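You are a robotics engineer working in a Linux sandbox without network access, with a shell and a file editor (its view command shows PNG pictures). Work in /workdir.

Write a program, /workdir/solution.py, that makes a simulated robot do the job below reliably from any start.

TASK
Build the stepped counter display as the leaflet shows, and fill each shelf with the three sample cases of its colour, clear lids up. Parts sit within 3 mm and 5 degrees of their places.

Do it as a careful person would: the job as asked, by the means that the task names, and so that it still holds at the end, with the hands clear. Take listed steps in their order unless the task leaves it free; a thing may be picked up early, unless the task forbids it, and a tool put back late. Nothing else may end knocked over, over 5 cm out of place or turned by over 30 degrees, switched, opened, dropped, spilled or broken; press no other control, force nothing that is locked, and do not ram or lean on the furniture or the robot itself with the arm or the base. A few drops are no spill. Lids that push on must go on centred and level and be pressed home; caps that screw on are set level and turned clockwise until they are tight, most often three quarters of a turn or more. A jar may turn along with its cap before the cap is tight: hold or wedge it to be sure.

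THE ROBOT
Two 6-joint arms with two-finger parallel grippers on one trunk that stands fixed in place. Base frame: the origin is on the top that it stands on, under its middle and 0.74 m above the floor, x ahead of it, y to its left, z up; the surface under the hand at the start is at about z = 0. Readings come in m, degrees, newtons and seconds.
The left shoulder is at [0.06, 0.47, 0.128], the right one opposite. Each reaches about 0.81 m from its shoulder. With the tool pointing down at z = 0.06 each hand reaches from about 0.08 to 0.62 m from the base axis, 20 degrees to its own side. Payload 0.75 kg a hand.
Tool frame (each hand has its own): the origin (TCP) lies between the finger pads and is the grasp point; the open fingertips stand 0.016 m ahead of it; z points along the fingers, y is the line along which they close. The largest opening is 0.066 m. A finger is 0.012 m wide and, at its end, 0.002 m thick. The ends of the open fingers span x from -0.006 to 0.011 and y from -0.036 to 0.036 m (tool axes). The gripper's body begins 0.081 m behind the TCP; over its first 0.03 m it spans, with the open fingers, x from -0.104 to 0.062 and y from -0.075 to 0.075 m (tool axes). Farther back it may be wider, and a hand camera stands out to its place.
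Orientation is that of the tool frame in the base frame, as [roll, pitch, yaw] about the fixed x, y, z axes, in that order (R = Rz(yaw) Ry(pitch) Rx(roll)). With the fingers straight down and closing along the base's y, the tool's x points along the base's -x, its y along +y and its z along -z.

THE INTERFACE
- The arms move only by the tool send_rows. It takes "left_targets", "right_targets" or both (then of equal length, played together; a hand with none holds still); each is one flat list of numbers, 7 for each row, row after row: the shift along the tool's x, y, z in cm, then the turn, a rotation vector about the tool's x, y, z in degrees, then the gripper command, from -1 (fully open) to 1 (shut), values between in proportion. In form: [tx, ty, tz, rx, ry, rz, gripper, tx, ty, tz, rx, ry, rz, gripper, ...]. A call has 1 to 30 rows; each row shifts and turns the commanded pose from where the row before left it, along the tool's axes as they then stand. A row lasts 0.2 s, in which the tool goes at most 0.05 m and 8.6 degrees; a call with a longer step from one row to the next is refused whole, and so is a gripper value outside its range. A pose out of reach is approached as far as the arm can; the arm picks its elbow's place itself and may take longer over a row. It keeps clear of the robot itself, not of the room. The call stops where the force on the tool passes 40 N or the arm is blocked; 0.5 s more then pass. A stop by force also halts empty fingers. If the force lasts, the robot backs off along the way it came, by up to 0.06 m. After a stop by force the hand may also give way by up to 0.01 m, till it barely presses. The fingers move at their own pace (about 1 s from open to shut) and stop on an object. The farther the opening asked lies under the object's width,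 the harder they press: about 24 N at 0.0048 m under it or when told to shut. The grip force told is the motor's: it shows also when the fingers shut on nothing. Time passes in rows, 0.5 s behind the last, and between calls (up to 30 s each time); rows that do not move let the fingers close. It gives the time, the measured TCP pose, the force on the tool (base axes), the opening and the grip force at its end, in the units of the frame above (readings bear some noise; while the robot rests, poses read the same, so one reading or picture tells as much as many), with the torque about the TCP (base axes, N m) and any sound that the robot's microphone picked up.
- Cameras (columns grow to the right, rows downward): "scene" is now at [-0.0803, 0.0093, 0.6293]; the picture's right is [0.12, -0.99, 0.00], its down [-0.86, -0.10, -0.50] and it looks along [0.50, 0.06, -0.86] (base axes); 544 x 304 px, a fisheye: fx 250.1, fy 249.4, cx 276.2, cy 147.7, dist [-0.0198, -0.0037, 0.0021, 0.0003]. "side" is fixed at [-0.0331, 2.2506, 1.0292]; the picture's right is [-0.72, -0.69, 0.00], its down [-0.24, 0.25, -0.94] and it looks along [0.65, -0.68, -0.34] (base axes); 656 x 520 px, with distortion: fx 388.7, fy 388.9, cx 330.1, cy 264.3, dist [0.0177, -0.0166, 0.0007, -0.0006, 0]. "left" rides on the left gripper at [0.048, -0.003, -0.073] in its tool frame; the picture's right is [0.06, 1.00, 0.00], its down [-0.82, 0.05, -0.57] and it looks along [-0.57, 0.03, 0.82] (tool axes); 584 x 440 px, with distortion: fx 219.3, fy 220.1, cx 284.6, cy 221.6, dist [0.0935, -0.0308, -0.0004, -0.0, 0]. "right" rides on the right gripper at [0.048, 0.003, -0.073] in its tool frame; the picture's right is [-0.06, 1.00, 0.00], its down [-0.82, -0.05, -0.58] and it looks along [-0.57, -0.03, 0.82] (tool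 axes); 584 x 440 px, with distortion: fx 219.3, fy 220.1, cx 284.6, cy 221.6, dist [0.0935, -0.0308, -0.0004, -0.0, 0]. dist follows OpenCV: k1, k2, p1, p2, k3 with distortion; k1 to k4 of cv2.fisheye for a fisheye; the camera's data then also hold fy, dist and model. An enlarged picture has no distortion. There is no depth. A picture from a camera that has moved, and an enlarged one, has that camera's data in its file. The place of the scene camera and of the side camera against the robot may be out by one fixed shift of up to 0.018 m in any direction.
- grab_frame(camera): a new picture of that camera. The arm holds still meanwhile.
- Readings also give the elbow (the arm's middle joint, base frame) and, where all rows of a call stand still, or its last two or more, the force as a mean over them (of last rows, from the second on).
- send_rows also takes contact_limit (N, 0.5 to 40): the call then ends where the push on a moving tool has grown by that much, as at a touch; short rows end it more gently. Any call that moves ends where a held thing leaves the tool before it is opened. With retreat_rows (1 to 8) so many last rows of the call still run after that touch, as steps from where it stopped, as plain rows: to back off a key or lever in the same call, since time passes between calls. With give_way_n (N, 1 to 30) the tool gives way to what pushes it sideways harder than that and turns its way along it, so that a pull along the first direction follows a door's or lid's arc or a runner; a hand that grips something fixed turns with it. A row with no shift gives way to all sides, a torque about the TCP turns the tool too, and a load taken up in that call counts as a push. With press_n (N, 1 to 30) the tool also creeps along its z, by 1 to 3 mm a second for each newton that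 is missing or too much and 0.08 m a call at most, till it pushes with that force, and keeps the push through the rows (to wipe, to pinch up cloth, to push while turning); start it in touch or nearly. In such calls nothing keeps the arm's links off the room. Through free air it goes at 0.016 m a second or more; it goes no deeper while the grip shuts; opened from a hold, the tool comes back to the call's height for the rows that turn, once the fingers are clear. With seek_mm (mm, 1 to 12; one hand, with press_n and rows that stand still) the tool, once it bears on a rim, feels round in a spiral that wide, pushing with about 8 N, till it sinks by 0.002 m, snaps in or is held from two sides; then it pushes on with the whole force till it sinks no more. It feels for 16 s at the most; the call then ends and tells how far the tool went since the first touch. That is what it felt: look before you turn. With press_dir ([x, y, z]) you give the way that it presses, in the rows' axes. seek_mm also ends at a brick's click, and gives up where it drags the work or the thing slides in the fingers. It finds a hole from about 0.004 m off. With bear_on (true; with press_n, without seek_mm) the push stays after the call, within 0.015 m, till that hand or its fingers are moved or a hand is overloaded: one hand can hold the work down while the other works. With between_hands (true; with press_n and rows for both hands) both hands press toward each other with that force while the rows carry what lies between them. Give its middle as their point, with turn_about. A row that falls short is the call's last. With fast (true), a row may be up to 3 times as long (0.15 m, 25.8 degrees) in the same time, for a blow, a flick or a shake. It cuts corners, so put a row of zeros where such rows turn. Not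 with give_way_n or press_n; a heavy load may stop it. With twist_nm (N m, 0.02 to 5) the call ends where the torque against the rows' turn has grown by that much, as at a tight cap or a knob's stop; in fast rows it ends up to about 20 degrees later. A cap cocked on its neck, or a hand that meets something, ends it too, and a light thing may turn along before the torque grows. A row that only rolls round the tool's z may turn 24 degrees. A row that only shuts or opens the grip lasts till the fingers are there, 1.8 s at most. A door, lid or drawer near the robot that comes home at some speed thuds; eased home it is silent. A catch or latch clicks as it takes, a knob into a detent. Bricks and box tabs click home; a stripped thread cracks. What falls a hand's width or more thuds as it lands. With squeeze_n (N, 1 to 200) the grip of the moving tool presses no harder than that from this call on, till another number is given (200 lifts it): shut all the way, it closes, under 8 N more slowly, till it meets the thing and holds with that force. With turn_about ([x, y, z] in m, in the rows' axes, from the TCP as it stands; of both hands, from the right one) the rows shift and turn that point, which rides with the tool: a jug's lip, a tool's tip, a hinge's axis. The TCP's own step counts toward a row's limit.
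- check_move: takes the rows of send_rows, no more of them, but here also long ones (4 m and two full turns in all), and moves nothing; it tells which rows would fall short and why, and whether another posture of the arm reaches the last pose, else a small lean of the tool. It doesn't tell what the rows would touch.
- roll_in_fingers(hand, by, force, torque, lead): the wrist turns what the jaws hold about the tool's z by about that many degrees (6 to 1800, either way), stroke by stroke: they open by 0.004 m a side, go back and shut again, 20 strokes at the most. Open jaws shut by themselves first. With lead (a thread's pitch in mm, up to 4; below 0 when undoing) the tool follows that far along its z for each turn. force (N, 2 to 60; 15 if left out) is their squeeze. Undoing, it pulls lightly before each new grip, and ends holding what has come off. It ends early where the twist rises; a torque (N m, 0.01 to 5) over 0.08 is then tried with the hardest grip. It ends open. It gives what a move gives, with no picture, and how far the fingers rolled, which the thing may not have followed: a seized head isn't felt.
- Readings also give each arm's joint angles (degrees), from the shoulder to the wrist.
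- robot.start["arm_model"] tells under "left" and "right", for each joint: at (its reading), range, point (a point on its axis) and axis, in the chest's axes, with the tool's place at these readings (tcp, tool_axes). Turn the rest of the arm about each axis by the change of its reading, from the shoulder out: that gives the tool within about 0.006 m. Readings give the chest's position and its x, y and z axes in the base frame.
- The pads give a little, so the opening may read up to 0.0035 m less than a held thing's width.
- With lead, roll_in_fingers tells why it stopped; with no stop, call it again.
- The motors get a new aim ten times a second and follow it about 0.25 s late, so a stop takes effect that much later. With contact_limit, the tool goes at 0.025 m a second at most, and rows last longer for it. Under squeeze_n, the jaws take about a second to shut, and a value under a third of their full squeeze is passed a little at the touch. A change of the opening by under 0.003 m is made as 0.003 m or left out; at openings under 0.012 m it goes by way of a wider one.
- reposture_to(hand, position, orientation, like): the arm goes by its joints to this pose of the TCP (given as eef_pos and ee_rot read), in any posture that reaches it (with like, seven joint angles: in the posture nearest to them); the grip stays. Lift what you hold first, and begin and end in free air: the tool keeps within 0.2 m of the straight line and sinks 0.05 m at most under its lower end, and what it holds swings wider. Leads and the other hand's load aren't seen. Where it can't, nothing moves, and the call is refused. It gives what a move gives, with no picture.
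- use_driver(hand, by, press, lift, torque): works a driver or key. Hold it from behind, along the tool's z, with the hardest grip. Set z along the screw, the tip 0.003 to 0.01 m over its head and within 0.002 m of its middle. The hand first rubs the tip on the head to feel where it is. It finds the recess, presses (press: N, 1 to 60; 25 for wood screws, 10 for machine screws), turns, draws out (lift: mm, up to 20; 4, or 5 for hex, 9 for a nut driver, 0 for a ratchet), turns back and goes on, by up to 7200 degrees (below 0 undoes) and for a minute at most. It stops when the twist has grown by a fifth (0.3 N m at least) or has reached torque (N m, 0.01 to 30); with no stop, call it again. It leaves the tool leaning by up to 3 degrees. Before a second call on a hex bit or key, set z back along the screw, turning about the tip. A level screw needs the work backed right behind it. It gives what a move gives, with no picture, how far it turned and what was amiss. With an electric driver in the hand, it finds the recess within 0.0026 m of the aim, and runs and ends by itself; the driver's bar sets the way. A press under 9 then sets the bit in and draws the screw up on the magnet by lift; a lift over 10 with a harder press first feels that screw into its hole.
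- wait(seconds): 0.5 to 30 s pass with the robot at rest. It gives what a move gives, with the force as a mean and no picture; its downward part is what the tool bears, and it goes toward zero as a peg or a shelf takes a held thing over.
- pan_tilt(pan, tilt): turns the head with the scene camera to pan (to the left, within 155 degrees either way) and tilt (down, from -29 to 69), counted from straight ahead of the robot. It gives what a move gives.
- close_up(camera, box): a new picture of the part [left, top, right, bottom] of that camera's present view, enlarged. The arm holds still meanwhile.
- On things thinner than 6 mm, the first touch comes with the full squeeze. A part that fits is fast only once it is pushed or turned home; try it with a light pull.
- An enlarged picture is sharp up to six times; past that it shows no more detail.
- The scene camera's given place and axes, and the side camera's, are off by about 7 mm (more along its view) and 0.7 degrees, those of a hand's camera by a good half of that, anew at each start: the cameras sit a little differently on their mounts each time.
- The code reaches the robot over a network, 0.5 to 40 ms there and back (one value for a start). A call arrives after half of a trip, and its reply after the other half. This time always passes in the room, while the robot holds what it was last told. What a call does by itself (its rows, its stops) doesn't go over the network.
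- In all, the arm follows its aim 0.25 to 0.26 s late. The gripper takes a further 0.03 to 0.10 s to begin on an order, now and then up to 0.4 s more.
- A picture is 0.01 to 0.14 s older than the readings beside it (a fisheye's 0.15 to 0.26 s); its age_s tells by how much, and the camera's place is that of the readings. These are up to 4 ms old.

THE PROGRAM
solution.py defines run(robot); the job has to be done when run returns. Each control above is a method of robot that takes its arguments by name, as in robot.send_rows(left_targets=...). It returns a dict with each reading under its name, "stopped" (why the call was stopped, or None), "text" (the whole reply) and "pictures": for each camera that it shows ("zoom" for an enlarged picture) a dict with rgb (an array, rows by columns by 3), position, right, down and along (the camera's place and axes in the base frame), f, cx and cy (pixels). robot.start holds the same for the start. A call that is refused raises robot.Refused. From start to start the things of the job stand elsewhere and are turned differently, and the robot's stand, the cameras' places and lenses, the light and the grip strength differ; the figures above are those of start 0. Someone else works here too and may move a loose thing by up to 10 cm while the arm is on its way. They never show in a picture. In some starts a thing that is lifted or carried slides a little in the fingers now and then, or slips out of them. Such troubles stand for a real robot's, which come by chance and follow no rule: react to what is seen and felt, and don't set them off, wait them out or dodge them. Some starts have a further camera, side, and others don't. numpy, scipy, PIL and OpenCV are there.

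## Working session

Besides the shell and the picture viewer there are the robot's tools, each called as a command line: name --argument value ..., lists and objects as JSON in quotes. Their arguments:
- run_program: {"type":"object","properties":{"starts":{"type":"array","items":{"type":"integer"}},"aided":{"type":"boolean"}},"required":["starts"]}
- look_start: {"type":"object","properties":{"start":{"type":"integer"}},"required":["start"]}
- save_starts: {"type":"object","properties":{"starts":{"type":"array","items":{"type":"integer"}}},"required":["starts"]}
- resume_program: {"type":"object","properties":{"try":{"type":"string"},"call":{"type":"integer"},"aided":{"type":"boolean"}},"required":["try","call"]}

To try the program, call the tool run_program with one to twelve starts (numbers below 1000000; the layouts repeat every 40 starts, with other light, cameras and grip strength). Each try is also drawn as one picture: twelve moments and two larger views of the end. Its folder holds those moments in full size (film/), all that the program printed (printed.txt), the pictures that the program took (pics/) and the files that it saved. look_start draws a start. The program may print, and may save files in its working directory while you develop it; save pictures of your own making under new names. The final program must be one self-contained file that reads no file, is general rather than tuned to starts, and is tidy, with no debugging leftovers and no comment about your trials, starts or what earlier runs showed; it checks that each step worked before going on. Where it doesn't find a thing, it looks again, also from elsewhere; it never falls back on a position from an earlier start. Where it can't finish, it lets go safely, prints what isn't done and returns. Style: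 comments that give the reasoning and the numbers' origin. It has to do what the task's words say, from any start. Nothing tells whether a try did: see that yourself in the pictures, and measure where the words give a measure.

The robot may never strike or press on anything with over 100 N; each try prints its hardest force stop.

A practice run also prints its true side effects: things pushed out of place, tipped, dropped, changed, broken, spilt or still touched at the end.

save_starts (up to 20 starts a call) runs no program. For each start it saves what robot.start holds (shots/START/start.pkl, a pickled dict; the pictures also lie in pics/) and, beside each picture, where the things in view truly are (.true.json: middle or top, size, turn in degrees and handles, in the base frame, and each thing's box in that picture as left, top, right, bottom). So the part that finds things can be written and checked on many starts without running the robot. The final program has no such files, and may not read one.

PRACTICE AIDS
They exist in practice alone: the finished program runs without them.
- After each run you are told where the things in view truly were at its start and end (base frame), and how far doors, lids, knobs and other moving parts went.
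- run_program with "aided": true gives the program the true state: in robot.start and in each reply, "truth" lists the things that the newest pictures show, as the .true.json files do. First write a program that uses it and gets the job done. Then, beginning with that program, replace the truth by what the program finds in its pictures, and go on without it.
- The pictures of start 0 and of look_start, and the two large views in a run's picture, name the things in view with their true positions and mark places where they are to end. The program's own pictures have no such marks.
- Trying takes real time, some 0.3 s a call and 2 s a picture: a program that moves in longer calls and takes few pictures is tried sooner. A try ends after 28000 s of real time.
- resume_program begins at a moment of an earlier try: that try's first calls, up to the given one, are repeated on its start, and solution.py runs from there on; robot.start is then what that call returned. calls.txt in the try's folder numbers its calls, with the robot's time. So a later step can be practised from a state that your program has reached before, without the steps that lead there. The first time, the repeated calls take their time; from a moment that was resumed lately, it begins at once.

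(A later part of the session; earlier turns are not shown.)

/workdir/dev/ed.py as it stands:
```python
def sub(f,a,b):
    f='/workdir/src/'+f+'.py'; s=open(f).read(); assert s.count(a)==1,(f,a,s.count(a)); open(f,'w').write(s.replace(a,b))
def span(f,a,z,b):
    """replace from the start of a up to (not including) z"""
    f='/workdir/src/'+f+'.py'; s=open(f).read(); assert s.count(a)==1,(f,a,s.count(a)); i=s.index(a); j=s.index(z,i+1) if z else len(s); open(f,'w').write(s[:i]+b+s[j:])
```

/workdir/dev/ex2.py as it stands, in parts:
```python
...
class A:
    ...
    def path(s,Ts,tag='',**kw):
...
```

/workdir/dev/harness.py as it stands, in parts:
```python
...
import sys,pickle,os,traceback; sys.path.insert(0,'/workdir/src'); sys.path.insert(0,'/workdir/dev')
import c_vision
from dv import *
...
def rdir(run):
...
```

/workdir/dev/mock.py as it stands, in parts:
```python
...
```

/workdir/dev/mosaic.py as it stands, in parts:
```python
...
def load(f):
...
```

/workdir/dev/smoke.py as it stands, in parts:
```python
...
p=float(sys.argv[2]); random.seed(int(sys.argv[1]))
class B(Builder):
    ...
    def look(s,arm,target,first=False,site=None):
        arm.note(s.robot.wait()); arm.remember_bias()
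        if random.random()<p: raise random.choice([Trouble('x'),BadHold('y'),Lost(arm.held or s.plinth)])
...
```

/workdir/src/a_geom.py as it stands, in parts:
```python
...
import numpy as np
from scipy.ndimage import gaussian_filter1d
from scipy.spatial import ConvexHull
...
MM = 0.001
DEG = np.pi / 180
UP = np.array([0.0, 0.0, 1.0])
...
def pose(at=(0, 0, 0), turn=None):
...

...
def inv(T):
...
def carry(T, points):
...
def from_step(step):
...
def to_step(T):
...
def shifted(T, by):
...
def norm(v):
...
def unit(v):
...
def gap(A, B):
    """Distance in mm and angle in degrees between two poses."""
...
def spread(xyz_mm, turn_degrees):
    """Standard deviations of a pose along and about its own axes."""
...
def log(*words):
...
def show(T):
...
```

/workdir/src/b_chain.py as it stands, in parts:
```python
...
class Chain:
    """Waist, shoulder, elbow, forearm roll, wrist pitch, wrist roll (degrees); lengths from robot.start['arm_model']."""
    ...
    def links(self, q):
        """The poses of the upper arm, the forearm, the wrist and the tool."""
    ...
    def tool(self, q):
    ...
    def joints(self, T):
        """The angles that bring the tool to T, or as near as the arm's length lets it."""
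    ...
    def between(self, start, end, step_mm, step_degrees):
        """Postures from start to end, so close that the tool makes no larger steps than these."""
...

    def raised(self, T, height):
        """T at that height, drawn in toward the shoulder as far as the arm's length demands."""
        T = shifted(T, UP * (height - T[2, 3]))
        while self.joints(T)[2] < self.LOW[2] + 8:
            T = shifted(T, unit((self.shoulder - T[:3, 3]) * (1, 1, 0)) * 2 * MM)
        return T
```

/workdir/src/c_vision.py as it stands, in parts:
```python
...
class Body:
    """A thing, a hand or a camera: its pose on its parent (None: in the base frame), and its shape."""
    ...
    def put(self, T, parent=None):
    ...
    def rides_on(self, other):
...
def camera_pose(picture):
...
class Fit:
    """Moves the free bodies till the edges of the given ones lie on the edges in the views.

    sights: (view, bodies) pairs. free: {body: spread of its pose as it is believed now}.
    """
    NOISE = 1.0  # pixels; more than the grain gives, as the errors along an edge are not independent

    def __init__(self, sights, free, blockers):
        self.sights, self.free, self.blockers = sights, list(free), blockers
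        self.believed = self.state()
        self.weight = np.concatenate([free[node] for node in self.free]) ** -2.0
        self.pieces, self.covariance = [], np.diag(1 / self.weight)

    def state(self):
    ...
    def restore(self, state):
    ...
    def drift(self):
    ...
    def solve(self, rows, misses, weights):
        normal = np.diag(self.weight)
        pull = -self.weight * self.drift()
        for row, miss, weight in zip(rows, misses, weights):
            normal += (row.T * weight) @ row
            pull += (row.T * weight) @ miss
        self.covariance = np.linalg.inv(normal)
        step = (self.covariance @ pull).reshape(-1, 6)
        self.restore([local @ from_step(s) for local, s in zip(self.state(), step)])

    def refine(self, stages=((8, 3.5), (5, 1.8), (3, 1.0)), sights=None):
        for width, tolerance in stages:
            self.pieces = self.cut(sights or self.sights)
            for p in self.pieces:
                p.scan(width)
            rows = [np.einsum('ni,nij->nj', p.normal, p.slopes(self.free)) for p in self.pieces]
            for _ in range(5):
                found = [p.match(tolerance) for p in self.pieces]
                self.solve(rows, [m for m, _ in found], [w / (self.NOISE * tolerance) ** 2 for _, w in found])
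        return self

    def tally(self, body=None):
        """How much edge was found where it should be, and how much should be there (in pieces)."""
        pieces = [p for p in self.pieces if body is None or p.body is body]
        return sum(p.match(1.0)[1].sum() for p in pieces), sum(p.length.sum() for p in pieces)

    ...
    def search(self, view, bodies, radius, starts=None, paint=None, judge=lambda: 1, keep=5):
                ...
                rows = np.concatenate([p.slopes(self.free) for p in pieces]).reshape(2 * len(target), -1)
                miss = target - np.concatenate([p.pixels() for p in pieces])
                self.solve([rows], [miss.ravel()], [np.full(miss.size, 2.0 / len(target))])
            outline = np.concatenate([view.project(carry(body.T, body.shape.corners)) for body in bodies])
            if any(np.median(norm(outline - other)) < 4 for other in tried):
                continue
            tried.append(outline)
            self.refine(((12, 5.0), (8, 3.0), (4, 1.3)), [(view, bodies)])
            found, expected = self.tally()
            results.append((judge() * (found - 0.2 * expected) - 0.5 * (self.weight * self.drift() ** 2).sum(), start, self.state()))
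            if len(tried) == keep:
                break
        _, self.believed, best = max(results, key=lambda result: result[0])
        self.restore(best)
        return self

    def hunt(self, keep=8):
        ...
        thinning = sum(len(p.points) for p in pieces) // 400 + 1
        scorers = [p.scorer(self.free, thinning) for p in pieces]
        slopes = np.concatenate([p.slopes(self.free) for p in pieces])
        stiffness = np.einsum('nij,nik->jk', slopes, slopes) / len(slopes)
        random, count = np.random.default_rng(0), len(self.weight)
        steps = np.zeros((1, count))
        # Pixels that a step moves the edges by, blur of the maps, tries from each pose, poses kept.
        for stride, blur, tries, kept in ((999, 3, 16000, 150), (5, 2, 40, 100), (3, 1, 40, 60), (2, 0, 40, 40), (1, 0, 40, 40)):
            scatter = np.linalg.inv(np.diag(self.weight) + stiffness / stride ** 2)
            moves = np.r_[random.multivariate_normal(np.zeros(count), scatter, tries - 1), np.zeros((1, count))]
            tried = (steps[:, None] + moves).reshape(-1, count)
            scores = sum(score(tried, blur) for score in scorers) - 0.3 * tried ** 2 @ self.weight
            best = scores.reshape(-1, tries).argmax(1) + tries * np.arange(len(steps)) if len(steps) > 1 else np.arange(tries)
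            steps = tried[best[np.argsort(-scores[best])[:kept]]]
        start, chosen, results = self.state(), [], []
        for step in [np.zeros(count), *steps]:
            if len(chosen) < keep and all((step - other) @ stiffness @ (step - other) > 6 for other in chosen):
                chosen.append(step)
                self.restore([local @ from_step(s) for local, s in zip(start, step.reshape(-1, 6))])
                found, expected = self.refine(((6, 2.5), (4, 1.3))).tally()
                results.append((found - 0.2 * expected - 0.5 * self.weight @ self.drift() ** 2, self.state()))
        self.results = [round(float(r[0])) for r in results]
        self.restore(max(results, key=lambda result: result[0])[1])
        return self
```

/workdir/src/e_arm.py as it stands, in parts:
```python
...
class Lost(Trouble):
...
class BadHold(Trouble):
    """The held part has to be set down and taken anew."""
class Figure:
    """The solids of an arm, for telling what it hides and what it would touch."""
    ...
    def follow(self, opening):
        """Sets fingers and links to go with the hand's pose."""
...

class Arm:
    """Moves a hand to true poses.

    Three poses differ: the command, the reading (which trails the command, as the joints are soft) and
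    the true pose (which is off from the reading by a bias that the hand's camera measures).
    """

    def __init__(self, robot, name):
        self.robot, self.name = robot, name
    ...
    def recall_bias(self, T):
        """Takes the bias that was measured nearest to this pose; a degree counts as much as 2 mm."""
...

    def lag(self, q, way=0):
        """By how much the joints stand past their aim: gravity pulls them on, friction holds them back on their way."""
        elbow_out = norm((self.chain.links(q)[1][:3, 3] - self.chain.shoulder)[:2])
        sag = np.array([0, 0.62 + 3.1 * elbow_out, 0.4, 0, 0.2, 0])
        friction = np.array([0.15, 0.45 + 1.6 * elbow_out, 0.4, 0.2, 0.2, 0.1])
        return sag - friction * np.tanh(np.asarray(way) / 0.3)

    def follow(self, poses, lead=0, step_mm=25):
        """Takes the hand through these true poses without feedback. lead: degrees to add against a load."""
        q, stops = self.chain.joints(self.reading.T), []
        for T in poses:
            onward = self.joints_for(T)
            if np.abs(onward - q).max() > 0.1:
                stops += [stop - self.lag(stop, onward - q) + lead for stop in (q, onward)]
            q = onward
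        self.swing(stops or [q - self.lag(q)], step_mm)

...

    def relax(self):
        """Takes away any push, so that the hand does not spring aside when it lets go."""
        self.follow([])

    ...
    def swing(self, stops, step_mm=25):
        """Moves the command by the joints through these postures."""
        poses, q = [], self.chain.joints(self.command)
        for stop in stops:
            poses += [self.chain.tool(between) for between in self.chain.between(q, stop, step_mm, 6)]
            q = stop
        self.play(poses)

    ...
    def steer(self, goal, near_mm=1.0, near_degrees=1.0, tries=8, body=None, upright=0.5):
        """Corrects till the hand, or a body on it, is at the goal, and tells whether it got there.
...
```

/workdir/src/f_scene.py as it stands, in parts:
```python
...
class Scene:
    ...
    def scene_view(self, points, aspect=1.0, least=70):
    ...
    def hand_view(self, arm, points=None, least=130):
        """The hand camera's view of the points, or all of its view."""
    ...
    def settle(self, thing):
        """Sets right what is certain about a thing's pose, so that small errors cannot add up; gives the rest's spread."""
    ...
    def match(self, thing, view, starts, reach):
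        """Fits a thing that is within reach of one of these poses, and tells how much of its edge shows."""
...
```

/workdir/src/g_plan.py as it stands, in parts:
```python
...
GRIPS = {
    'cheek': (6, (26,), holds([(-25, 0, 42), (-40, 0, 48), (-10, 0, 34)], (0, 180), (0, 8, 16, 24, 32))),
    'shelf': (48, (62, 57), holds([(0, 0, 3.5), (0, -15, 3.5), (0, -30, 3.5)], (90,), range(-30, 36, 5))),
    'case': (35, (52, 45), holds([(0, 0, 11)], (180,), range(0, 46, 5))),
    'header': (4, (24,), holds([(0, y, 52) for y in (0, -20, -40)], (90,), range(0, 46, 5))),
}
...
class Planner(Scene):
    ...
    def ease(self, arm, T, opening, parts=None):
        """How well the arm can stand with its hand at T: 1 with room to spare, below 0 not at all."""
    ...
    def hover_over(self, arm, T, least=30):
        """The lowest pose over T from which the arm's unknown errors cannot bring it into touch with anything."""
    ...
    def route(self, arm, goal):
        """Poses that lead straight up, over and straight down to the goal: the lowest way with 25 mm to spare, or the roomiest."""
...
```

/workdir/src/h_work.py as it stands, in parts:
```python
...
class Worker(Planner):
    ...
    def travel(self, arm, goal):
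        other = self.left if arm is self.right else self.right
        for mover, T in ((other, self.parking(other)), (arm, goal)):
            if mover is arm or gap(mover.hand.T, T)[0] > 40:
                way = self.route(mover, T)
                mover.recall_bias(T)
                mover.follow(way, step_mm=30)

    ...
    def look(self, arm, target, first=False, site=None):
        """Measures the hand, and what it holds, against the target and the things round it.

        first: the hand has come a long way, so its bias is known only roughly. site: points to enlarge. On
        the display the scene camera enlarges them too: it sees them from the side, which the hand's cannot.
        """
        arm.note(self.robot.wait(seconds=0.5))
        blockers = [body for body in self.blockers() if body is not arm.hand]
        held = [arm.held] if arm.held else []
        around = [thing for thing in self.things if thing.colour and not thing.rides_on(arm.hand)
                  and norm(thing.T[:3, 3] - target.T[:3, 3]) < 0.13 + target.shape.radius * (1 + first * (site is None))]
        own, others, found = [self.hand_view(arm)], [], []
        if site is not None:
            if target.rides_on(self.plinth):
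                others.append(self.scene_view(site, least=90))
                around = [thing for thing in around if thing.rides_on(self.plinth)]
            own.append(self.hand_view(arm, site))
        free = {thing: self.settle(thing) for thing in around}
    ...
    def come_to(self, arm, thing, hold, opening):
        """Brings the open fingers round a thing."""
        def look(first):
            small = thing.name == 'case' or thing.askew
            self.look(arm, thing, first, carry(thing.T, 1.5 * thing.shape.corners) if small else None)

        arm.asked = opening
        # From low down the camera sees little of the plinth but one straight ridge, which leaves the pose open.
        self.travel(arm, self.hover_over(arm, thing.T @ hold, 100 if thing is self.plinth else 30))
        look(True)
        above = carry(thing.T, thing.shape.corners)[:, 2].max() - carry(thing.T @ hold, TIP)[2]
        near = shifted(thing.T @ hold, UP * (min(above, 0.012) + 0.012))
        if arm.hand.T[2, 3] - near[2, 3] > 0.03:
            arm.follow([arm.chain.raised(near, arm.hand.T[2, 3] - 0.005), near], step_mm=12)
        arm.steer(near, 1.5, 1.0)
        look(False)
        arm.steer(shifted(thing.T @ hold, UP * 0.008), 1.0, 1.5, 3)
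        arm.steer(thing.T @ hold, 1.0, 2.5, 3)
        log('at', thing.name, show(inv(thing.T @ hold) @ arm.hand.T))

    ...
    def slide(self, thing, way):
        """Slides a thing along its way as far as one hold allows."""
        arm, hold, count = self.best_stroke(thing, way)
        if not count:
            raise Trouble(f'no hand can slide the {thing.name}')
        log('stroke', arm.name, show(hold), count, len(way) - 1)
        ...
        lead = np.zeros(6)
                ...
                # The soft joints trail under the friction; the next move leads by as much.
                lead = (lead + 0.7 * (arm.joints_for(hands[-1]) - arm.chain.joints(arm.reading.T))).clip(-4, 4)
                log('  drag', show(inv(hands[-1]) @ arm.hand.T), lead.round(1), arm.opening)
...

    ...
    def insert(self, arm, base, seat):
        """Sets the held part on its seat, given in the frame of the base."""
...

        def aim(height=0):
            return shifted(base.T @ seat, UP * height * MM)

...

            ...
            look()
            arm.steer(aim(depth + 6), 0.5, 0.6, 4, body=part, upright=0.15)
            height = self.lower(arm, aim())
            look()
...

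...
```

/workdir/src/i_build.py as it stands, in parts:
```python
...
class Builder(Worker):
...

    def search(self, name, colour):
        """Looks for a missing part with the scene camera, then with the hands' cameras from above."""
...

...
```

```bash
cd /workdir/dev && cp -r ../src /tmp/src_040 && python3 - <<'E'
from ed import *
# ---- Fit with full spreads
sub('a_geom','from scipy.ndimage','from scipy.linalg import block_diag\nfrom scipy.ndimage')
sub('c_vision','''    sights: (view, bodies) pairs. free: {body: spread of its pose as it is believed now}.
''','''    sights: (view, bodies) pairs. free: {body: spread of its pose as it is believed now}; a spread is six standard
    deviations or a root of their covariance.
''')
sub('c_vision','''        self.weight = np.concatenate([free[node] for node in self.free]) ** -2.0
        self.pieces, self.covariance = [], np.diag(1 / self.weight)
''','''        self.weight = np.linalg.inv(block_diag(*(s @ s.T if s.ndim > 1 else np.diag(s ** 2) for s in free.values())))
        self.pieces = []
''')
span('c_vision','        normal = np.diag(self.weight)\n','    def refine(','''        normal = self.weight.copy()
        pull = -self.weight @ self.drift()
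        for row, miss, weight in zip(rows, misses, weights):
            normal += (row.T * weight) @ row
            pull += (row.T * weight) @ miss
        steps = np.linalg.solve(normal, pull).reshape(-1, 6)
        self.restore([local @ from_step(step) for local, step in zip(self.state(), steps)])

''')
span('c_vision','    def tally(self, body=None):','    def search(','''    def tally(self, *bodies):
        """How much edge (in pieces) was found where it should be, and how much should be there, of these bodies or all."""
        pieces = [p for p in self.pieces if not bodies or p.body in bodies]
        return sum(p.match(1.0)[1].sum() for p in pieces), sum(p.length.sum() for p in pieces)

    def quality(self, *bodies):
        found, expected = self.tally(*bodies)
        return found / (expected + 3)

    def merit(self, factor=1):
        """Edge that shows counts for the present poses; edge that does not, and the way from the belief, against."""
        found, expected = self.tally()
        return factor * (found - 0.2 * expected) - 0.5 * self.drift() @ self.weight @ self.drift()

''')
sub('c_vision','''            found, expected = self.tally()
            results.append((judge() * (found - 0.2 * expected) - 0.5 * (self.weight * self.drift() ** 2).sum(), start, self.state()))
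''','''            results.append((self.merit(judge()), start, self.state()))
''')
sub('c_vision','np.linalg.inv(np.diag(self.weight) + stiffness / stride ** 2)','np.linalg.inv(self.weight + stiffness / stride ** 2)')
sub('c_vision','- 0.3 * tried ** 2 @ self.weight','- 0.3 * (tried @ self.weight * tried).sum(1)')
sub('c_vision','''                found, expected = self.refine(((6, 2.5), (4, 1.3))).tally()
                results.append((found - 0.2 * expected - 0.5 * self.weight @ self.drift() ** 2, self.state()))
''','''                results.append((self.refine(((6, 2.5), (4, 1.3))).merit(), self.state()))
''')
# ---- chain
span('b_chain','    def raised(self, T, height):',None,'''    def raised(self, T, height):
        """T at that height, drawn in toward the shoulder so that the elbow stays bent: a straight arm hangs low."""
        least = np.clip(self.joints(T)[2] - 10, self.LOW[2] + 8, 42)
        T = shifted(T, UP * (height - T[2, 3]))
        while self.joints(T)[2] < least:
            T = shifted(T, unit((self.shoulder - T[:3, 3]) * (1, 1, 0)) * 2 * MM)
        return T
''')
# ---- arm
span('e_arm','class Arm:','    def lag(self','''class Bias:
    """By how much a hand's true pose is off from its reading: a shift and a turn about the TCP, in base axes.

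    A few fixed causes explain it to about 1 mm and 0.3 degrees, and each look with the hand's camera tells of
    them: where the shoulder is as the scene camera has it, where the hand's camera is, and the joints' zeros.
    """
    SHOULDER = np.diag([10, 10, 5]) * MM
    SCATTER = spread(1.5, 0.4)

    def __init__(self, chain):
        self.chain, self.looks = chain, []
        self.causes, self.normal = np.zeros(14), np.eye(14)
        self.rest = 0  # what the last look found beyond these causes; it holds only near there

    def slopes(self, read):
        """The bias that each cause gives when it is of the usual size."""
        upper, fore, wrist, _ = self.chain.links(self.chain.joints(read))
        shifts = [*self.SHOULDER, *(2 * MM * read[:3, :3].T)]
        turns = [((1, 0, 0), upper, 0.5), ((0, 1, 0), upper, 0.5), (UP, upper, 1.5), (upper[:3, 1], upper, 0.8),
                 (fore[:3, 1], fore, 0.8), (fore[:3, 2], wrist, 3), (wrist[:3, 1], wrist, 1.8), (wrist[:3, 2], wrist, 3)]
        return np.transpose([np.r_[shift, 0, 0, 0] for shift in shifts] + [
            np.r_[np.cross(axis, (read - link)[:3, 3]), axis] * degrees * DEG for axis, link, degrees in turns])

    def true(self, read):
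        bias = from_step(self.slopes(read) @ self.causes + self.rest)
        return pose(read[:3, 3] + bias[:3, 3], bias[:3, :3] @ read[:3, :3])

    def read(self, true):
        read = true
        for _ in range(3):
            read = read @ inv(self.true(read)) @ true
        return read

    def learn(self, read, true):
        """Takes in a look. One that does not agree with the others gets little weight."""
        bias = to_step(pose((true - read)[:3, 3], true[:3, :3] @ read[:3, :3].T))
        self.looks.append(np.c_[self.slopes(read), bias] / self.SCATTER[:, None])
        looks, trust = np.array(self.looks), np.ones(len(self.looks))
        for _ in range(4):
            sums = np.einsum('n,nij,nik->jk', trust, looks, looks)
            self.normal = np.eye(14) + sums[:-1, :-1]
            self.causes = np.linalg.solve(self.normal, sums[:-1, -1])
            trust = 1 / (1 + (norm(looks @ np.r_[self.causes, -1]) / 3) ** 4)
        self.rest = bias - self.slopes(read) @ self.causes

    def doubt(self, read):
        """The spread of the hand's pose, in its own axes, before it has looked from there."""
        slopes = np.kron(np.eye(2), read[:3, :3].T) @ self.slopes(read)
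        return np.linalg.cholesky(slopes @ np.linalg.solve(self.normal, slopes.T) + np.diag(spread(3, 1) ** 2))


class Arm:
    """Moves a hand to true poses.

    Three poses differ: the command, the reading (which trails the command, as the joints are soft) and
    the true pose (which is off from the reading by a bias that the hand's camera measures).
    """

    def __init__(self, robot, name):
        self.robot, self.name = robot, name
        self.side = 1 if name == 'left' else -1
        self.motors, self.chain = Chain(self.side), Chain(self.side)  # for commands and readings; for true poses
        self.bias = Bias(self.motors)
        self.reading = Body('reading')
        self.figure, self.ghost = Figure(self.chain, self.reading), Figure(self.chain)
        self.hand = self.figure.hand
        self.pads = Body('pads', local=pose(TIP), parent=self.hand)  # a held thing rides on these
        self.held, self.origin, self.asked = None, None, OPEN  # origin: where the held thing was taken, and off what
        self.note(robot.start)
        self.command = self.reading.T
        self.lens = robot.start['pictures'][name]
        self.lens_pose = inv(self.reading.T) @ camera_pose(self.lens)
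        self.mount = Body('camera mount', local=pose(self.lens_pose[:3, 3]), parent=self.hand)
        self.white = None

    def note(self, reply):
        turn = Rotation.from_euler('xyz', reply[self.name + '_ee_rot'], degrees=True).as_matrix()
        self.reading.local = pose(reply[self.name + '_eef_pos'], turn)
        self.hand.put(self.bias.true(self.reading.T), self.reading)
        self.opening = reply[self.name + '_gripper_width'] / MM
        self.figure.follow(self.opening)

    def remember_bias(self):
        self.bias.learn(self.reading.T, self.hand.T)
        self.chain.shoulder = self.motors.shoulder + Bias.SHOULDER @ self.bias.causes[:3]

    def joints_for(self, T):
        """What the joints read when the hand is truly at T."""
        return self.motors.joints(self.bias.read(T))

''')
sub('e_arm','elbow_out = norm((self.chain.links(q)[1][:3, 3] - self.chain.shoulder)[:2])','elbow_out = norm((self.motors.links(q)[1][:3, 3] - self.motors.shoulder)[:2])')
sub('e_arm','q, stops = self.chain.joints(self.reading.T), []','q, stops = self.motors.joints(self.reading.T), []')
sub('e_arm','''poses, q = [], self.chain.joints(self.command)
        for stop in stops:
            poses += [self.chain.tool(between) for between in self.chain.between(q, stop, step_mm, 6)]''','''poses, q = [], self.motors.joints(self.command)
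        for stop in stops:
            poses += [self.motors.tool(between) for between in self.motors.between(q, stop, step_mm, 6)]''')
sub('e_arm','''    def relax(self):''','''    def descend(self, T):
        """From well above T, first comes over it and then goes straight down."""
        if self.hand.T[2, 3] - T[2, 3] > 0.015:
            self.follow([self.chain.raised(T, self.hand.T[2, 3] - 0.003), T], step_mm=10)

    def relax(self):''')
# ---- work
sub('h_work','arm.chain.joints(arm.reading.T)','arm.motors.joints(arm.reading.T)')
sub('h_work','''                way = self.route(mover, T)
                mover.recall_bias(T)
                mover.follow(way, step_mm=30)''','''                way = self.route(mover, T)
                mover.bias.rest = 0
                mover.follow(way, step_mm=30)''')
span('h_work','        around = [thing for thing in self.things if thing.colour','        arm.remember_bias()','''        around = [thing for thing in self.things if (thing.colour or thing.name == 'tray') and not thing.rides_on(arm.hand)
                  and gap(thing.T, target.T)[0] * MM < 0.05 + target.shape.radius + max(thing.shape.radius, 0.08)]
        own, others, found = [self.hand_view(arm)], [], []
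        if site is not None:
            if target.rides_on(self.plinth):
                others.append(self.scene_view(site, least=90))
                around = [thing for thing in around if thing.rides_on(self.plinth)]
            own.append(self.hand_view(arm, site))
        free = {thing: self.settle(thing) for thing in around}
        free[arm.hand] = arm.bias.doubt(arm.reading.T) if first else spread(2, 0.8)
        unsure = [thing for thing in around if thing.askew]
        sure = [thing for thing in around if not thing.askew]
        group = [target] + [thing for thing in sure if thing.rides_on(target)]

        def hunt(node, doubt, *sights, good=0.0, wider=1.0):
            """Hunts for one pose; up to twice more, ever wider, while what is found is not good."""
            for _ in range(3):
                fit = Fit([(view, bodies) for views, bodies in sights for view in views], {node: doubt}, blockers).hunt()
                found.append(fit.results[:3])
                if fit.refine().quality() >= good:
                    return
                doubt = doubt * wider

        def fit_all():
            return Fit([(view, around + held) for view in own + others], free, blockers).refine()

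        if others:
            hunt(self.plinth, spread((4, 4, 0.2), (0.05, 0.05, 1.5)), (others, sure))
        if held:
            # A held thing can slide along the pads and turn between them, but no more.
            arm.pads.local = from_step(to_step(arm.pads.local) * (1, 0, 1, 0, 1, 0))
            free[arm.pads] = spread((3, 0.25, 3), (0.4, 4, 0.4))
            hunt(arm.pads, free[arm.pads], (own, held), good=CLEAR[arm.held.name] + 0.1, wider=(2, 1, 2, 1, 2, 1))
        hunt(arm.hand, free[arm.hand], (own[:1], sure), (others, held), good=0.5, wider=1.5)
        for thing in unsure:
            hunt(thing, free[thing], (own + others, [thing]))
        fit = fit_all()
        if fit.quality(*group) < CLEAR[target.name] + 0.05 and target.parent is None:
            hunt(target, spread((8, 8, 0.2), (0.05, 0.05, 6)), (own + others, group))
            fit = fit_all()
        log(f'look {arm.name} {target.name} q{fit.quality(*group):.2f} all{fit.quality():.2f}', found,
            f'held{fit.quality(arm.held):.2f}' if arm.held else '', 'hand', show(arm.hand.local), 'by', show(inv(fit.believed[len(around)]) @ arm.hand.local)[:0],
            show(inv(arm.bias.true(arm.reading.T)) @ arm.hand.T), show(arm.pads.local @ pose(-TIP)) if arm.held else '')
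        self.last_fit = fit
        for bodies in [group] + [held] * len(held):
            if fit.quality(*bodies) < CLEAR[bodies[0].name]:
                raise Lost(bodies[0])
''')
sub('h_work',"'hand', show(arm.hand.local), 'by', show(inv(fit.believed[len(around)]) @ arm.hand.local)[:0],","'by',")
sub('h_work','''        if arm.hand.T[2, 3] - near[2, 3] > 0.03:
            arm.follow([arm.chain.raised(near, arm.hand.T[2, 3] - 0.005), near], step_mm=12)
''','''        arm.descend(near)
''')
span('h_work','        def aim(height=0):','            look()\n            arm.steer(aim(depth + 6)','''        # A shelf's seat is 2 mm from the riser behind it, so it keeps off till it is lower than the riser's top.
        aside = 5 * (part.name == 'shelf')

        def aim(height=0, forward=0):
            return shifted(base.T @ seat, (UP * height + base.T[:3, 0] * forward) * MM)

        def hand_for(T):
            return T @ inv(part.T) @ arm.hand.T

        def look(first=False):
            self.look(arm, base, first, np.r_[carry(aim(), part.shape.corners), carry(part.T, part.shape.corners)])
            log('  seen', show(inv(aim()) @ part.T))
            if self.ease(arm, hand_for(aim()), GRIPS[part.name][0], []) < -0.3:
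                raise BadHold(f'the {part.name} has turned too far in the fingers')

        self.travel(arm, self.hover_over(arm, hand_for(aim(0, aside))))
        look(True)
        for _ in range(8):
            arm.descend(hand_for(aim(depth + 9, aside)))
            arm.steer(aim(depth + 9, aside), 1.5, 0.5, 4, body=part)
''')
E
grep -n "covariance\|\.biases\|recall_bias" ../src/*.py world.py mock.py | head; python3 smoke.py 3 0 | tail -3; cat > /tmp/t.py <<'E'
import sys; sys.path.insert(0,'/workdir/dev')
from harness import *
from i_build import *
s=pickle.load(open(f'{rdir("40:10")}/state_30.pkl','rb'))[0]
for arm in s.arms:
    B=Bias(Chain(arm.side)); out=[]; prev=None
    for T,b in arm.biases:
        Tr=pose(T[:3,3]-b[:3,3],b[:3,:3].T@T[:3,:3])
        if prev is None or gap(T,prev)[0]>60:
            B.rest=0; e=to_step(inv(B.true(Tr))@T); out.append((round(norm(e[:3])/MM,1),round(norm(np.linalg.solve(B.doubt(Tr),e)),1)))
        B.learn(Tr,T); prev=T; assert max(gap(B.true(Tr),T))<1e-3
        g=gap(B.read(T),Tr); assert max(g)<0.15,g
    print(arm.name,*[f'{a}/{b}' for a,b in out],(Bias.SHOULDER@B.causes[:3]/MM).round(1))
E
python3 /tmp/t.py
```

```text
../src/c_vision.py:362:    deviations or a root of their covariance.
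The display is built and filled.
10 sTraceback (most recent call last):
  File "/tmp/t.py", line 4, in <module>
    s=pickle.load(open(f'{rdir("40:10")}/state_30.pkl','rb'))[0]
                  ~~~~^^^^^^^^^^^^^^^^^^^^^^^^^^^^^^^^^^^^^^
FileNotFoundError: [Errno 2] No such file or directory: '/workdir/runs/040_start10/state_30.pkl'
```

```bash
cd /workdir/dev; sed -i 's/state_30/state_25/' /tmp/t.py; python3 /tmp/t.py
```

```text
left 12.4/0.6 1.4/0.9 5.8/1.8 3.7/1.0 1.7/0.6 1.6/0.6 6.8/2.0 0.5/0.4 0.6/0.6 0.5/0.2 0.9/0.7 0.3/0.3 0.8/0.5 0.9/0.3 0.9/0.7 0.7/0.3 1.1/0.5 0.8/0.3 1.3/0.6 1.2/0.4 0.6/0.8 0.8/0.3 0.3/0.6 0.8/0.3 [ 9.6  3.8 -1.7]
right 19.4/2.6 0.5/0.3 1.2/0.6 0.9/0.4 16.5/5.1 18.0/5.5 2.6/0.8 1.0/0.4 0.8/0.4 0.7/0.3 1.4/0.4 0.6/0.3 0.6/0.2 0.4/0.2 3.1/1.0 2.0/0.8 [ 5.   1.1 -0.3]
```

run_program --starts '[10,5,2,4,6,7,8,9]'

```text
start 10: the program ran to its end; ended at 1048 s after 984 calls; force stops 1, the hardest at 40 N; side effects: none; picture: runs/041_start10/film.png
truly, at the start (base frame, m): display plinth middle [0.522, 0.014, 0.011], turned 94.0 degrees; stepped cheek middle [0.53, 0.187, 0.055], turned 90.0 degrees; stepped cheek middle [0.53, 0.235, 0.055], turned 90.0 degrees; display shelf middle [0.547, -0.284, 0.009], turned 77.0 degrees; sample case middle [0.489, 0.335, 0.013], turned -175.0 degrees; sample case middle [0.569, 0.278, 0.013], turned 104.0 degrees; sample case middle [0.432, 0.414, 0.013], turned 13.0 degrees; display shelf middle [0.475, -0.268, 0.009], turned 77.0 degrees; sample case middle [0.605, 0.405, 0.013], turned 93.0 degrees; sample case middle [0.369, 0.278, 0.009], turned -88.0 degrees; sample case middle [0.426, 0.284, 0.013], turned 112.0 degrees; display shelf middle [0.62, -0.3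, 0.009], turned 77.0 degrees; sample case middle [0.365, 0.388, 0.009], turned -65.0 degrees; sample case middle [0.516, 0.427, 0.013], turned -130.0 degrees; sample case middle [0.605, 0.345, 0.013], turned 88.0 degrees; header sign middle [0.415, -0.255, 0.042], turned 77.0 degrees
truly, at the end (base frame, m): display plinth middle [0.481, 0.003, 0.011], turned -129.0 degrees; stepped cheek middle [0.537, 0.07, 0.06], turned -129.0 degrees; stepped cheek middle [0.425, -0.066, 0.06], turned -129.0 degrees; display shelf middle [0.435, 0.04, 0.038], turned -129.0 degrees; sample case middle [0.401, -0.002, 0.046], turned -130.0 degrees; sample case middle [0.436, 0.04, 0.046], turned -129.0 degrees; sample case middle [0.47, 0.082, 0.046], turned 51.0 degrees; display shelf middle [0.475, 0.007, 0.06], turned -129.0 degrees; sample case middle [0.509, 0.048, 0.068], turned 141.0 degrees; sample case middle [0.476, 0.007, 0.068], turned -130.0 degrees; sample case middle [0.442, -0.035, 0.068], turned -129.0 degrees; display shelf middle [0.516, -0.026, 0.082], turned 51.0 degrees; sample case middle [0.482, -0.068, 0.09], turned -129.0 degrees; sample case middle [0.55, 0.016, 0.09], turned 141.0 degrees; sample case middle [0.516, -0.026, 0.09], turned 141.0 degrees; header sign middle [0.541, -0.046, 0.119], turned -129.0 degrees
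Trying again: no hand can bring the blue header to its place
Trying again: the right arm stopped: stopped in row 23 (right hand): the force on the tool passed its limit at 40 N (the readings are from after the stop); the commanded pose is now the measured one
The display is built and filled.

start 5: the program ran to its end; ended at 1072 s after 1014 calls; force stops 0; side effects: none; picture: runs/041_start5/film.png
truly, at the start (base frame, m): display plinth middle [0.618, 0.015, 0.011], turned -83.0 degrees; stepped cheek middle [0.53, 0.187, 0.055], turned 90.0 degrees; stepped cheek middle [0.53, 0.235, 0.055], turned 90.0 degrees; display shelf middle [0.526, -0.262, 0.009], turned 90.0 degrees; sample case middle [0.367, 0.315, 0.009], turned 11.0 degrees; sample case middle [0.51, 0.327, 0.013], turned -99.0 degrees; sample case middle [0.455, 0.405, 0.013], turned 83.0 degrees; display shelf middle [0.452, -0.261, 0.009], turned 90.0 degrees; sample case middle [0.605, 0.405, 0.013], turned 93.0 degrees; sample case middle [0.455, 0.285, 0.013], turned 93.0 degrees; sample case middle [0.36, 0.394, 0.009], turned -61.0 degrees; display shelf middle [0.6, -0.262, 0.009], turned 90.0 degrees; sample case middle [0.455, 0.345, 0.013], turned 98.0 degrees; sample case middle [0.515, 0.385, 0.013], turned 165.0 degrees; sample case middle [0.586, 0.349, 0.013], turned 159.0 degrees; header sign middle [0.39, -0.261, 0.042], turned 90.0 degrees
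truly, at the end (base frame, m): display plinth middle [0.446, 0.001, 0.011], turned 62.0 degrees; stepped cheek middle [0.405, -0.077, 0.06], turned -118.0 degrees; stepped cheek middle [0.488, 0.079, 0.06], turned -118.0 degrees; display shelf middle [0.394, 0.029, 0.038], turned 62.0 degrees; sample case middle [0.369, -0.019, 0.046], turned 152.0 degrees; sample case middle [0.394, 0.029, 0.046], turned -28.0 degrees; sample case middle [0.42, 0.076, 0.046], turned 152.0 degrees; display shelf middle [0.44, 0.004, 0.06], turned -118.0 degrees; sample case middle [0.465, 0.052, 0.068], turned 152.0 degrees; sample case middle [0.439, 0.004, 0.068], turned 152.0 degrees; sample case middle [0.414, -0.044, 0.068], turned 62.0 degrees; display shelf middle [0.486, -0.02, 0.082], turned 62.0 degrees; sample case middle [0.461, -0.067, 0.09], turned 152.0 degrees; sample case middle [0.511, 0.028, 0.09], turned -118.0 degrees; sample case middle [0.486, -0.02, 0.09], turned -118.0 degrees; header sign middle [0.515, -0.035, 0.119], turned 62.0 degrees
Trying again: the cheek has turned too far in the fingers
Trying again: no hand can bring the blue header to its place
The display is built and filled.

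start 2: the program ran to its end; ended at 1132 s after 1070 calls; force stops 0; side effects: none; picture: runs/041_start2/film.png
truly, at the start (base frame, m): display plinth middle [0.552, -0.061, 0.011], turned -161.0 degrees; stepped cheek middle [0.53, 0.137, 0.055], turned 90.0 degrees; stepped cheek middle [0.53, 0.185, 0.055], turned 90.0 degrees; display shelf middle [0.567, -0.347, 0.009], turned 97.0 degrees; sample case middle [0.53, 0.295, 0.013], turned 83.0 degrees; sample case middle [0.535, 0.234, 0.013], turned 42.0 degrees; sample case middle [0.455, 0.355, 0.013], turned 83.0 degrees; display shelf middle [0.493, -0.356, 0.009], turned 97.0 degrees; sample case middle [0.605, 0.355, 0.013], turned 93.0 degrees; sample case middle [0.455, 0.235, 0.013], turned 93.0 degrees; sample case middle [0.362, 0.331, 0.009], turned -20.0 degrees; display shelf middle [0.64, -0.338, 0.009], turned 97.0 degrees; sample case middle [0.455, 0.295, 0.013], turned 98.0 degrees; sample case middle [0.53, 0.355, 0.013], turned 88.0 degrees; sample case middle [0.619, 0.223, 0.013], turned -93.0 degrees; header sign middle [0.432, -0.364, 0.042], turned 97.0 degrees
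truly, at the end (base frame, m): display plinth middle [0.417, -0.031, 0.011], turned 21.0 degrees; stepped cheek middle [0.334, -0.063, 0.06], turned -159.0 degrees; stepped cheek middle [0.499, -0.001, 0.06], turned -159.0 degrees; display shelf middle [0.396, 0.024, 0.038], turned -159.0 degrees; sample case middle [0.448, 0.043, 0.046], turned 111.0 degrees; sample case middle [0.396, 0.023, 0.046], turned 111.0 degrees; sample case middle [0.346, 0.005, 0.046], turned 111.0 degrees; display shelf middle [0.414, -0.025, 0.06], turned 21.0 degrees; sample case middle [0.466, -0.006, 0.068], turned 111.0 degrees; sample case middle [0.364, -0.045, 0.068], turned 111.0 degrees; sample case middle [0.415, -0.025, 0.068], turned -69.0 degrees; display shelf middle [0.433, -0.073, 0.082], turned 21.0 degrees; sample case middle [0.484, -0.055, 0.09], turned 111.0 degrees; sample case middle [0.383, -0.093, 0.09], turned 111.0 degrees; sample case middle [0.433, -0.074, 0.09], turned -69.0 degrees; header sign middle [0.445, -0.103, 0.119], turned -159.0 degrees
Trying again: the shelf is not where it was
The display is built and filled.

start 4: the program ran to its end; ended at 651 s after 533 calls; force stops 0; side effects: none; picture: runs/041_start4/film.png
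truly, at the start (base frame, m): display plinth middle [0.559, -0.041, 0.011], turned -7.0 degrees; stepped cheek middle [0.53, 0.137, 0.055], turned 90.0 degrees; stepped cheek middle [0.53, 0.185, 0.055], turned 90.0 degrees; display shelf middle [0.552, -0.333, 0.009], turned 74.0 degrees; sample case middle [0.53, 0.295, 0.013], turned 83.0 degrees; sample case middle [0.605, 0.235, 0.013], turned 83.0 degrees; sample case middle [0.536, 0.225, 0.013], turned 154.0 degrees; display shelf middle [0.481, -0.313, 0.009], turned 74.0 degrees; sample case middle [0.605, 0.355, 0.013], turned 93.0 degrees; sample case middle [0.363, 0.314, 0.009], turned -1.0 degrees; sample case middle [0.363, 0.252, 0.009], turned -86.0 degrees; display shelf middle [0.623, -0.354, 0.009], turned 74.0 degrees; sample case middle [0.43, 0.294, 0.013], turned 101.0 degrees; sample case middle [0.438, 0.373, 0.013], turned -7.0 degrees; sample case middle [0.605, 0.295, 0.013], turned 88.0 degrees; header sign middle [0.421, -0.296, 0.042], turned 74.0 degrees
truly, at the end (base frame, m): display plinth middle [0.427, -0.024, 0.011], turned 30.0 degrees; stepped cheek middle [0.516, 0.166, 0.055], turned 88.0 degrees; stepped cheek middle [0.352, -0.069, 0.06], turned 30.0 degrees; display shelf middle [0.552, -0.333, 0.009], turned 74.0 degrees; sample case middle [0.523, 0.306, 0.013], turned 81.0 degrees; sample case middle [0.595, 0.243, 0.013], turned 81.0 degrees; sample case middle [0.526, 0.236, 0.013], turned 151.0 degrees; display shelf middle [0.481, -0.313, 0.009], turned 74.0 degrees; sample case middle [0.601, 0.363, 0.013], turned 91.0 degrees; sample case middle [0.363, 0.314, 0.009], turned -1.0 degrees; sample case middle [0.362, 0.252, 0.009], turned -86.0 degrees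; display shelf middle [0.623, -0.354, 0.009], turned 74.0 degrees; sample case middle [0.423, 0.309, 0.013], turned 98.0 degrees; sample case middle [0.434, 0.388, 0.013], turned -9.0 degrees; sample case middle [0.598, 0.303, 0.013], turned 86.0 degrees; header sign middle [0.421, -0.296, 0.042], turned 74.0 degrees
Trying again: the cheek has turned too far in the fingers
Trying again: the wood cheek is nowhere to be seen
Trying again: the wood cheek is nowhere to be seen
Trying again: the wood cheek is nowhere to be seen
Trying again: the wood cheek is nowhere to be seen
Trying again: the wood cheek is nowhere to be seen
Trying again: the wood cheek is nowhere to be seen
Trying again: the wood cheek is nowhere to be seen
Giving up: the wood cheek is nowhere to be seen
Not in place: wood cheek, pink shelf, teal shelf, yellow shelf, pink case, pink case, pink case, teal case, teal case, teal case, yellow case, yellow case, yellow case, blue header

start 6: the program ran to its end; ended at 239 s after 212 calls; force stops 0; side effects: none; picture: runs/041_start6/film.png
truly, at the start (base frame, m): display plinth middle [0.523, -0.034, 0.011], turned -90.0 degrees; stepped cheek middle [0.539, 0.135, 0.055], turned 89.0 degrees; stepped cheek middle [0.54, 0.183, 0.055], turned 89.0 degrees; display shelf middle [0.576, -0.333, 0.009], turned 93.0 degrees; sample case middle [0.542, 0.293, 0.013], turned 82.0 degrees; sample case middle [0.616, 0.232, 0.013], turned 82.0 degrees; sample case middle [0.457, 0.349, 0.013], turned 96.0 degrees; display shelf middle [0.502, -0.338, 0.009], turned 93.0 degrees; sample case middle [0.618, 0.352, 0.013], turned 92.0 degrees; sample case middle [0.466, 0.235, 0.013], turned 92.0 degrees; sample case middle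 [0.362, 0.289, 0.009], turned -158.0 degrees; display shelf middle [0.65, -0.329, 0.009], turned 93.0 degrees; sample case middle [0.604, 0.295, 0.013], turned 107.0 degrees; sample case middle [0.522, 0.371, 0.013], turned 14.0 degrees; sample case middle [0.525, 0.225, 0.013], turned -127.0 degrees; header sign middle [0.441, -0.341, 0.042], turned 93.0 degrees
truly, at the end (base frame, m): display plinth middle [0.523, -0.034, 0.011], turned -90.0 degrees; stepped cheek middle [0.539, 0.135, 0.055], turned 89.0 degrees; stepped cheek middle [0.54, 0.183, 0.055], turned 89.0 degrees; display shelf middle [0.576, -0.333, 0.009], turned 93.0 degrees; sample case middle [0.542, 0.293, 0.013], turned 82.0 degrees; sample case middle [0.616, 0.232, 0.013], turned 82.0 degrees; sample case middle [0.457, 0.349, 0.013], turned 96.0 degrees; display shelf middle [0.502, -0.338, 0.009], turned 93.0 degrees; sample case middle [0.618, 0.352, 0.013], turned 92.0 degrees; sample case middle [0.466, 0.235, 0.013], turned 92.0 degrees; sample case middle [0.362, 0.289, 0.009], turned -158.0 degrees; display shelf middle [0.65, -0.329, 0.009], turned 93.0 degrees; sample case middle [0.604, 0.295, 0.013], turned 107.0 degrees; sample case middle [0.522, 0.371, 0.013], turned 14.0 degrees; sample case middle [0.525, 0.225, 0.013], turned -127.0 degrees; header sign middle [0.441, -0.341, 0.042], turned 93.0 degrees
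Trying again: the plinth is not where it was
Trying again: the plinth is not where it was
Trying again: the plinth is not where it was
Trying again: the plinth is not where it was
Trying again: the plinth is not where it was
Trying again: the plinth is not where it was
Trying again: the plinth is not where it was
Trying again: the plinth is not where it was
Giving up: the plinth is not where it was
Not in place: wood cheek, wood cheek, pink shelf, teal shelf, yellow shelf, pink case, pink case, pink case, teal case, teal case, teal case, yellow case, yellow case, yellow case, blue header

start 7: the program ran to its end; ended at 1149 s after 1093 calls; force stops 0; side effects: none; picture: runs/041_start7/film.png
truly, at the start (base frame, m): display plinth middle [0.573, -0.025, 0.011], turned 9.0 degrees; stepped cheek middle [0.53, 0.187, 0.055], turned 90.0 degrees; stepped cheek middle [0.53, 0.235, 0.055], turned 90.0 degrees; display shelf middle [0.578, -0.296, 0.009], turned 98.0 degrees; sample case middle [0.439, 0.274, 0.013], turned 63.0 degrees; sample case middle [0.593, 0.427, 0.013], turned 70.0 degrees; sample case middle [0.428, 0.374, 0.013], turned 139.0 degrees; display shelf middle [0.504, -0.307, 0.009], turned 98.0 degrees; sample case middle [0.362, 0.387, 0.009], turned 31.0 degrees; sample case middle [0.361, 0.281, 0.009], turned -97.0 degrees; sample case middle [0.582, 0.302, 0.013], turned -87.0 degrees; display shelf middle [0.651, -0.285, 0.009], turned 98.0 degrees; sample case middle [0.512, 0.356, 0.013], turned -88.0 degrees; sample case middle [0.53, 0.405, 0.013], turned 88.0 degrees; sample case middle [0.611, 0.359, 0.013], turned -67.0 degrees; header sign middle [0.443, -0.316, 0.042], turned 98.0 degrees
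truly, at the end (base frame, m): display plinth middle [0.456, 0.018, 0.011], turned -99.0 degrees; stepped cheek middle [0.442, -0.069, 0.06], turned -99.0 degrees; stepped cheek middle [0.471, 0.104, 0.06], turned -99.0 degrees; display shelf middle [0.398, 0.027, 0.038], turned 80.0 degrees; sample case middle [0.399, 0.026, 0.046], turned -10.0 degrees; sample case middle [0.389, -0.026, 0.046], turned 170.0 degrees; sample case middle [0.407, 0.081, 0.046], turned 81.0 degrees; display shelf middle [0.449, 0.019, 0.06], turned 80.0 degrees; sample case middle [0.459, 0.071, 0.068], turned -9.0 degrees; sample case middle [0.449, 0.018, 0.068], turned -100.0 degrees; sample case middle [0.44, -0.034, 0.068], turned -9.0 degrees; display shelf middle [0.501, 0.01, 0.082], turned -99.0 degrees; sample case middle [0.51, 0.063, 0.09], turned -9.0 degrees; sample case middle [0.491, -0.043, 0.09], turned 170.0 degrees; sample case middle [0.5, 0.011, 0.09], turned -9.0 degrees; header sign middle [0.533, 0.006, 0.119], turned 80.0 degrees
Trying again: the case is not where it was
Trying again: no hand can bring the blue header to its place
The display is built and filled.

start 8: the program ran to its end; ended at 918 s after 755 calls; force stops 0; side effects: none; picture: runs/041_start8/film.png
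truly, at the start (base frame, m): display plinth middle [0.604, 0.009, 0.011], turned -74.0 degrees; stepped cheek middle [0.53, 0.187, 0.055], turned 90.0 degrees; stepped cheek middle [0.53, 0.235, 0.055], turned 90.0 degrees; display shelf middle [0.534, -0.279, 0.009], turned 98.0 degrees; sample case middle [0.36, 0.414, 0.009], turned 157.0 degrees; sample case middle [0.605, 0.285, 0.013], turned 83.0 degrees; sample case middle [0.455, 0.405, 0.013], turned 83.0 degrees; display shelf middle [0.46, -0.29, 0.009], turned 98.0 degrees; sample case middle [0.527, 0.388, 0.013], turned -152.0 degrees; sample case middle [0.455, 0.285, 0.013], turned 93.0 degrees; sample case middle [0.53, 0.285, 0.013], turned 98.0 degrees; display shelf middle [0.607, -0.268, 0.009], turned 98.0 degrees; sample case middle [0.455, 0.345, 0.013], turned 98.0 degrees; sample case middle [0.365, 0.324, 0.009], turned 39.0 degrees; sample case middle [0.605, 0.345, 0.013], turned 88.0 degrees; header sign middle [0.399, -0.299, 0.042], turned 98.0 degrees
truly, at the end (base frame, m): display plinth middle [0.433, 0.014, 0.011], turned 52.0 degrees; stepped cheek middle [0.488, 0.084, 0.06], turned -128.0 degrees; stepped cheek middle [0.378, -0.056, 0.06], turned -128.0 degrees; display shelf middle [0.334, 0.033, 0.031], turned 47.0 degrees; sample case middle [0.36, 0.414, 0.009], turned 157.0 degrees; sample case middle [0.609, 0.292, 0.013], turned 82.0 degrees; sample case middle [0.46, 0.414, 0.013], turned 82.0 degrees; display shelf middle [0.461, -0.29, 0.009], turned 98.0 degrees; sample case middle [0.532, 0.396, 0.013], turned -153.0 degrees; sample case middle [0.459, 0.294, 0.013], turned 92.0 degrees; sample case middle [0.534, 0.293, 0.013], turned 97.0 degrees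; display shelf middle [0.607, -0.268, 0.009], turned 98.0 degrees; sample case middle [0.46, 0.354, 0.013], turned 97.0 degrees; sample case middle [0.365, 0.324, 0.009], turned 39.0 degrees; sample case middle [0.61, 0.352, 0.013], turned 87.0 degrees; header sign middle [0.399, -0.299, 0.042], turned 98.0 degrees
Trying again: the plinth is not where it was
Trying again: the plinth is not where it was
Trying again: the shelf is not where it was
Trying again: the shelf is not where it was
Trying again: the shelf is not where it was
Trying again: the plinth is not where it was
Trying again: the plinth is not where it was
Trying again: the shelf is not where it was
Giving up: the shelf is not where it was
Not in place: pink shelf, teal shelf, yellow shelf, pink case, pink case, pink case, teal case, teal case, teal case, yellow case, yellow case, yellow case, blue header

start 9: the program ran to its end; ended at 1161 s after 1114 calls; force stops 0; side effects: none; picture: runs/041_start9/film.png
truly, at the start (base frame, m): display plinth middle [0.502, -0.047, 0.011], turned 108.0 degrees; stepped cheek middle [0.532, 0.149, 0.055], turned 90.0 degrees; stepped cheek middle [0.532, 0.197, 0.055], turned 90.0 degrees; display shelf middle [0.54, -0.365, 0.009], turned 97.0 degrees; sample case middle [0.533, 0.307, 0.013], turned 83.0 degrees; sample case middle [0.423, 0.299, 0.013], turned 99.0 degrees; sample case middle [0.558, 0.247, 0.013], turned -155.0 degrees; display shelf middle [0.467, -0.375, 0.009], turned 97.0 degrees; sample case middle [0.608, 0.367, 0.013], turned 93.0 degrees; sample case middle [0.417, 0.242, 0.013], turned 168.0 degrees; sample case middle [0.496, 0.255, 0.013], turned -81.0 degrees; display shelf middle [0.614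, -0.356, 0.009], turned 97.0 degrees; sample case middle [0.362, 0.332, 0.009], turned -81.0 degrees; sample case middle [0.557, 0.369, 0.013], turned 87.0 degrees; sample case middle [0.608, 0.307, 0.013], turned 88.0 degrees; header sign middle [0.406, -0.383, 0.042], turned 97.0 degrees
truly, at the end (base frame, m): display plinth middle [0.427, -0.018, 0.011], turned -160.0 degrees; stepped cheek middle [0.509, 0.012, 0.06], turned -160.0 degrees; stepped cheek middle [0.344, -0.049, 0.06], turned -160.0 degrees; display shelf middle [0.406, 0.038, 0.038], turned 20.0 degrees; sample case middle [0.457, 0.056, 0.046], turned 110.0 degrees; sample case middle [0.356, 0.019, 0.046], turned 20.0 degrees; sample case middle [0.406, 0.037, 0.046], turned -69.0 degrees; display shelf middle [0.424, -0.011, 0.06], turned 20.0 degrees; sample case middle [0.474, 0.008, 0.068], turned 21.0 degrees; sample case middle [0.425, -0.011, 0.068], turned 110.0 degrees; sample case middle [0.374, -0.03, 0.068], turned 21.0 degrees; display shelf middle [0.442, -0.06, 0.082], turned -160.0 degrees; sample case middle [0.442, -0.06, 0.09], turned -160.0 degrees; sample case middle [0.391, -0.079, 0.09], turned 111.0 degrees; sample case middle [0.492, -0.041, 0.09], turned 110.0 degrees; header sign middle [0.453, -0.09, 0.119], turned -160.0 degrees
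The display is built and filled.
```

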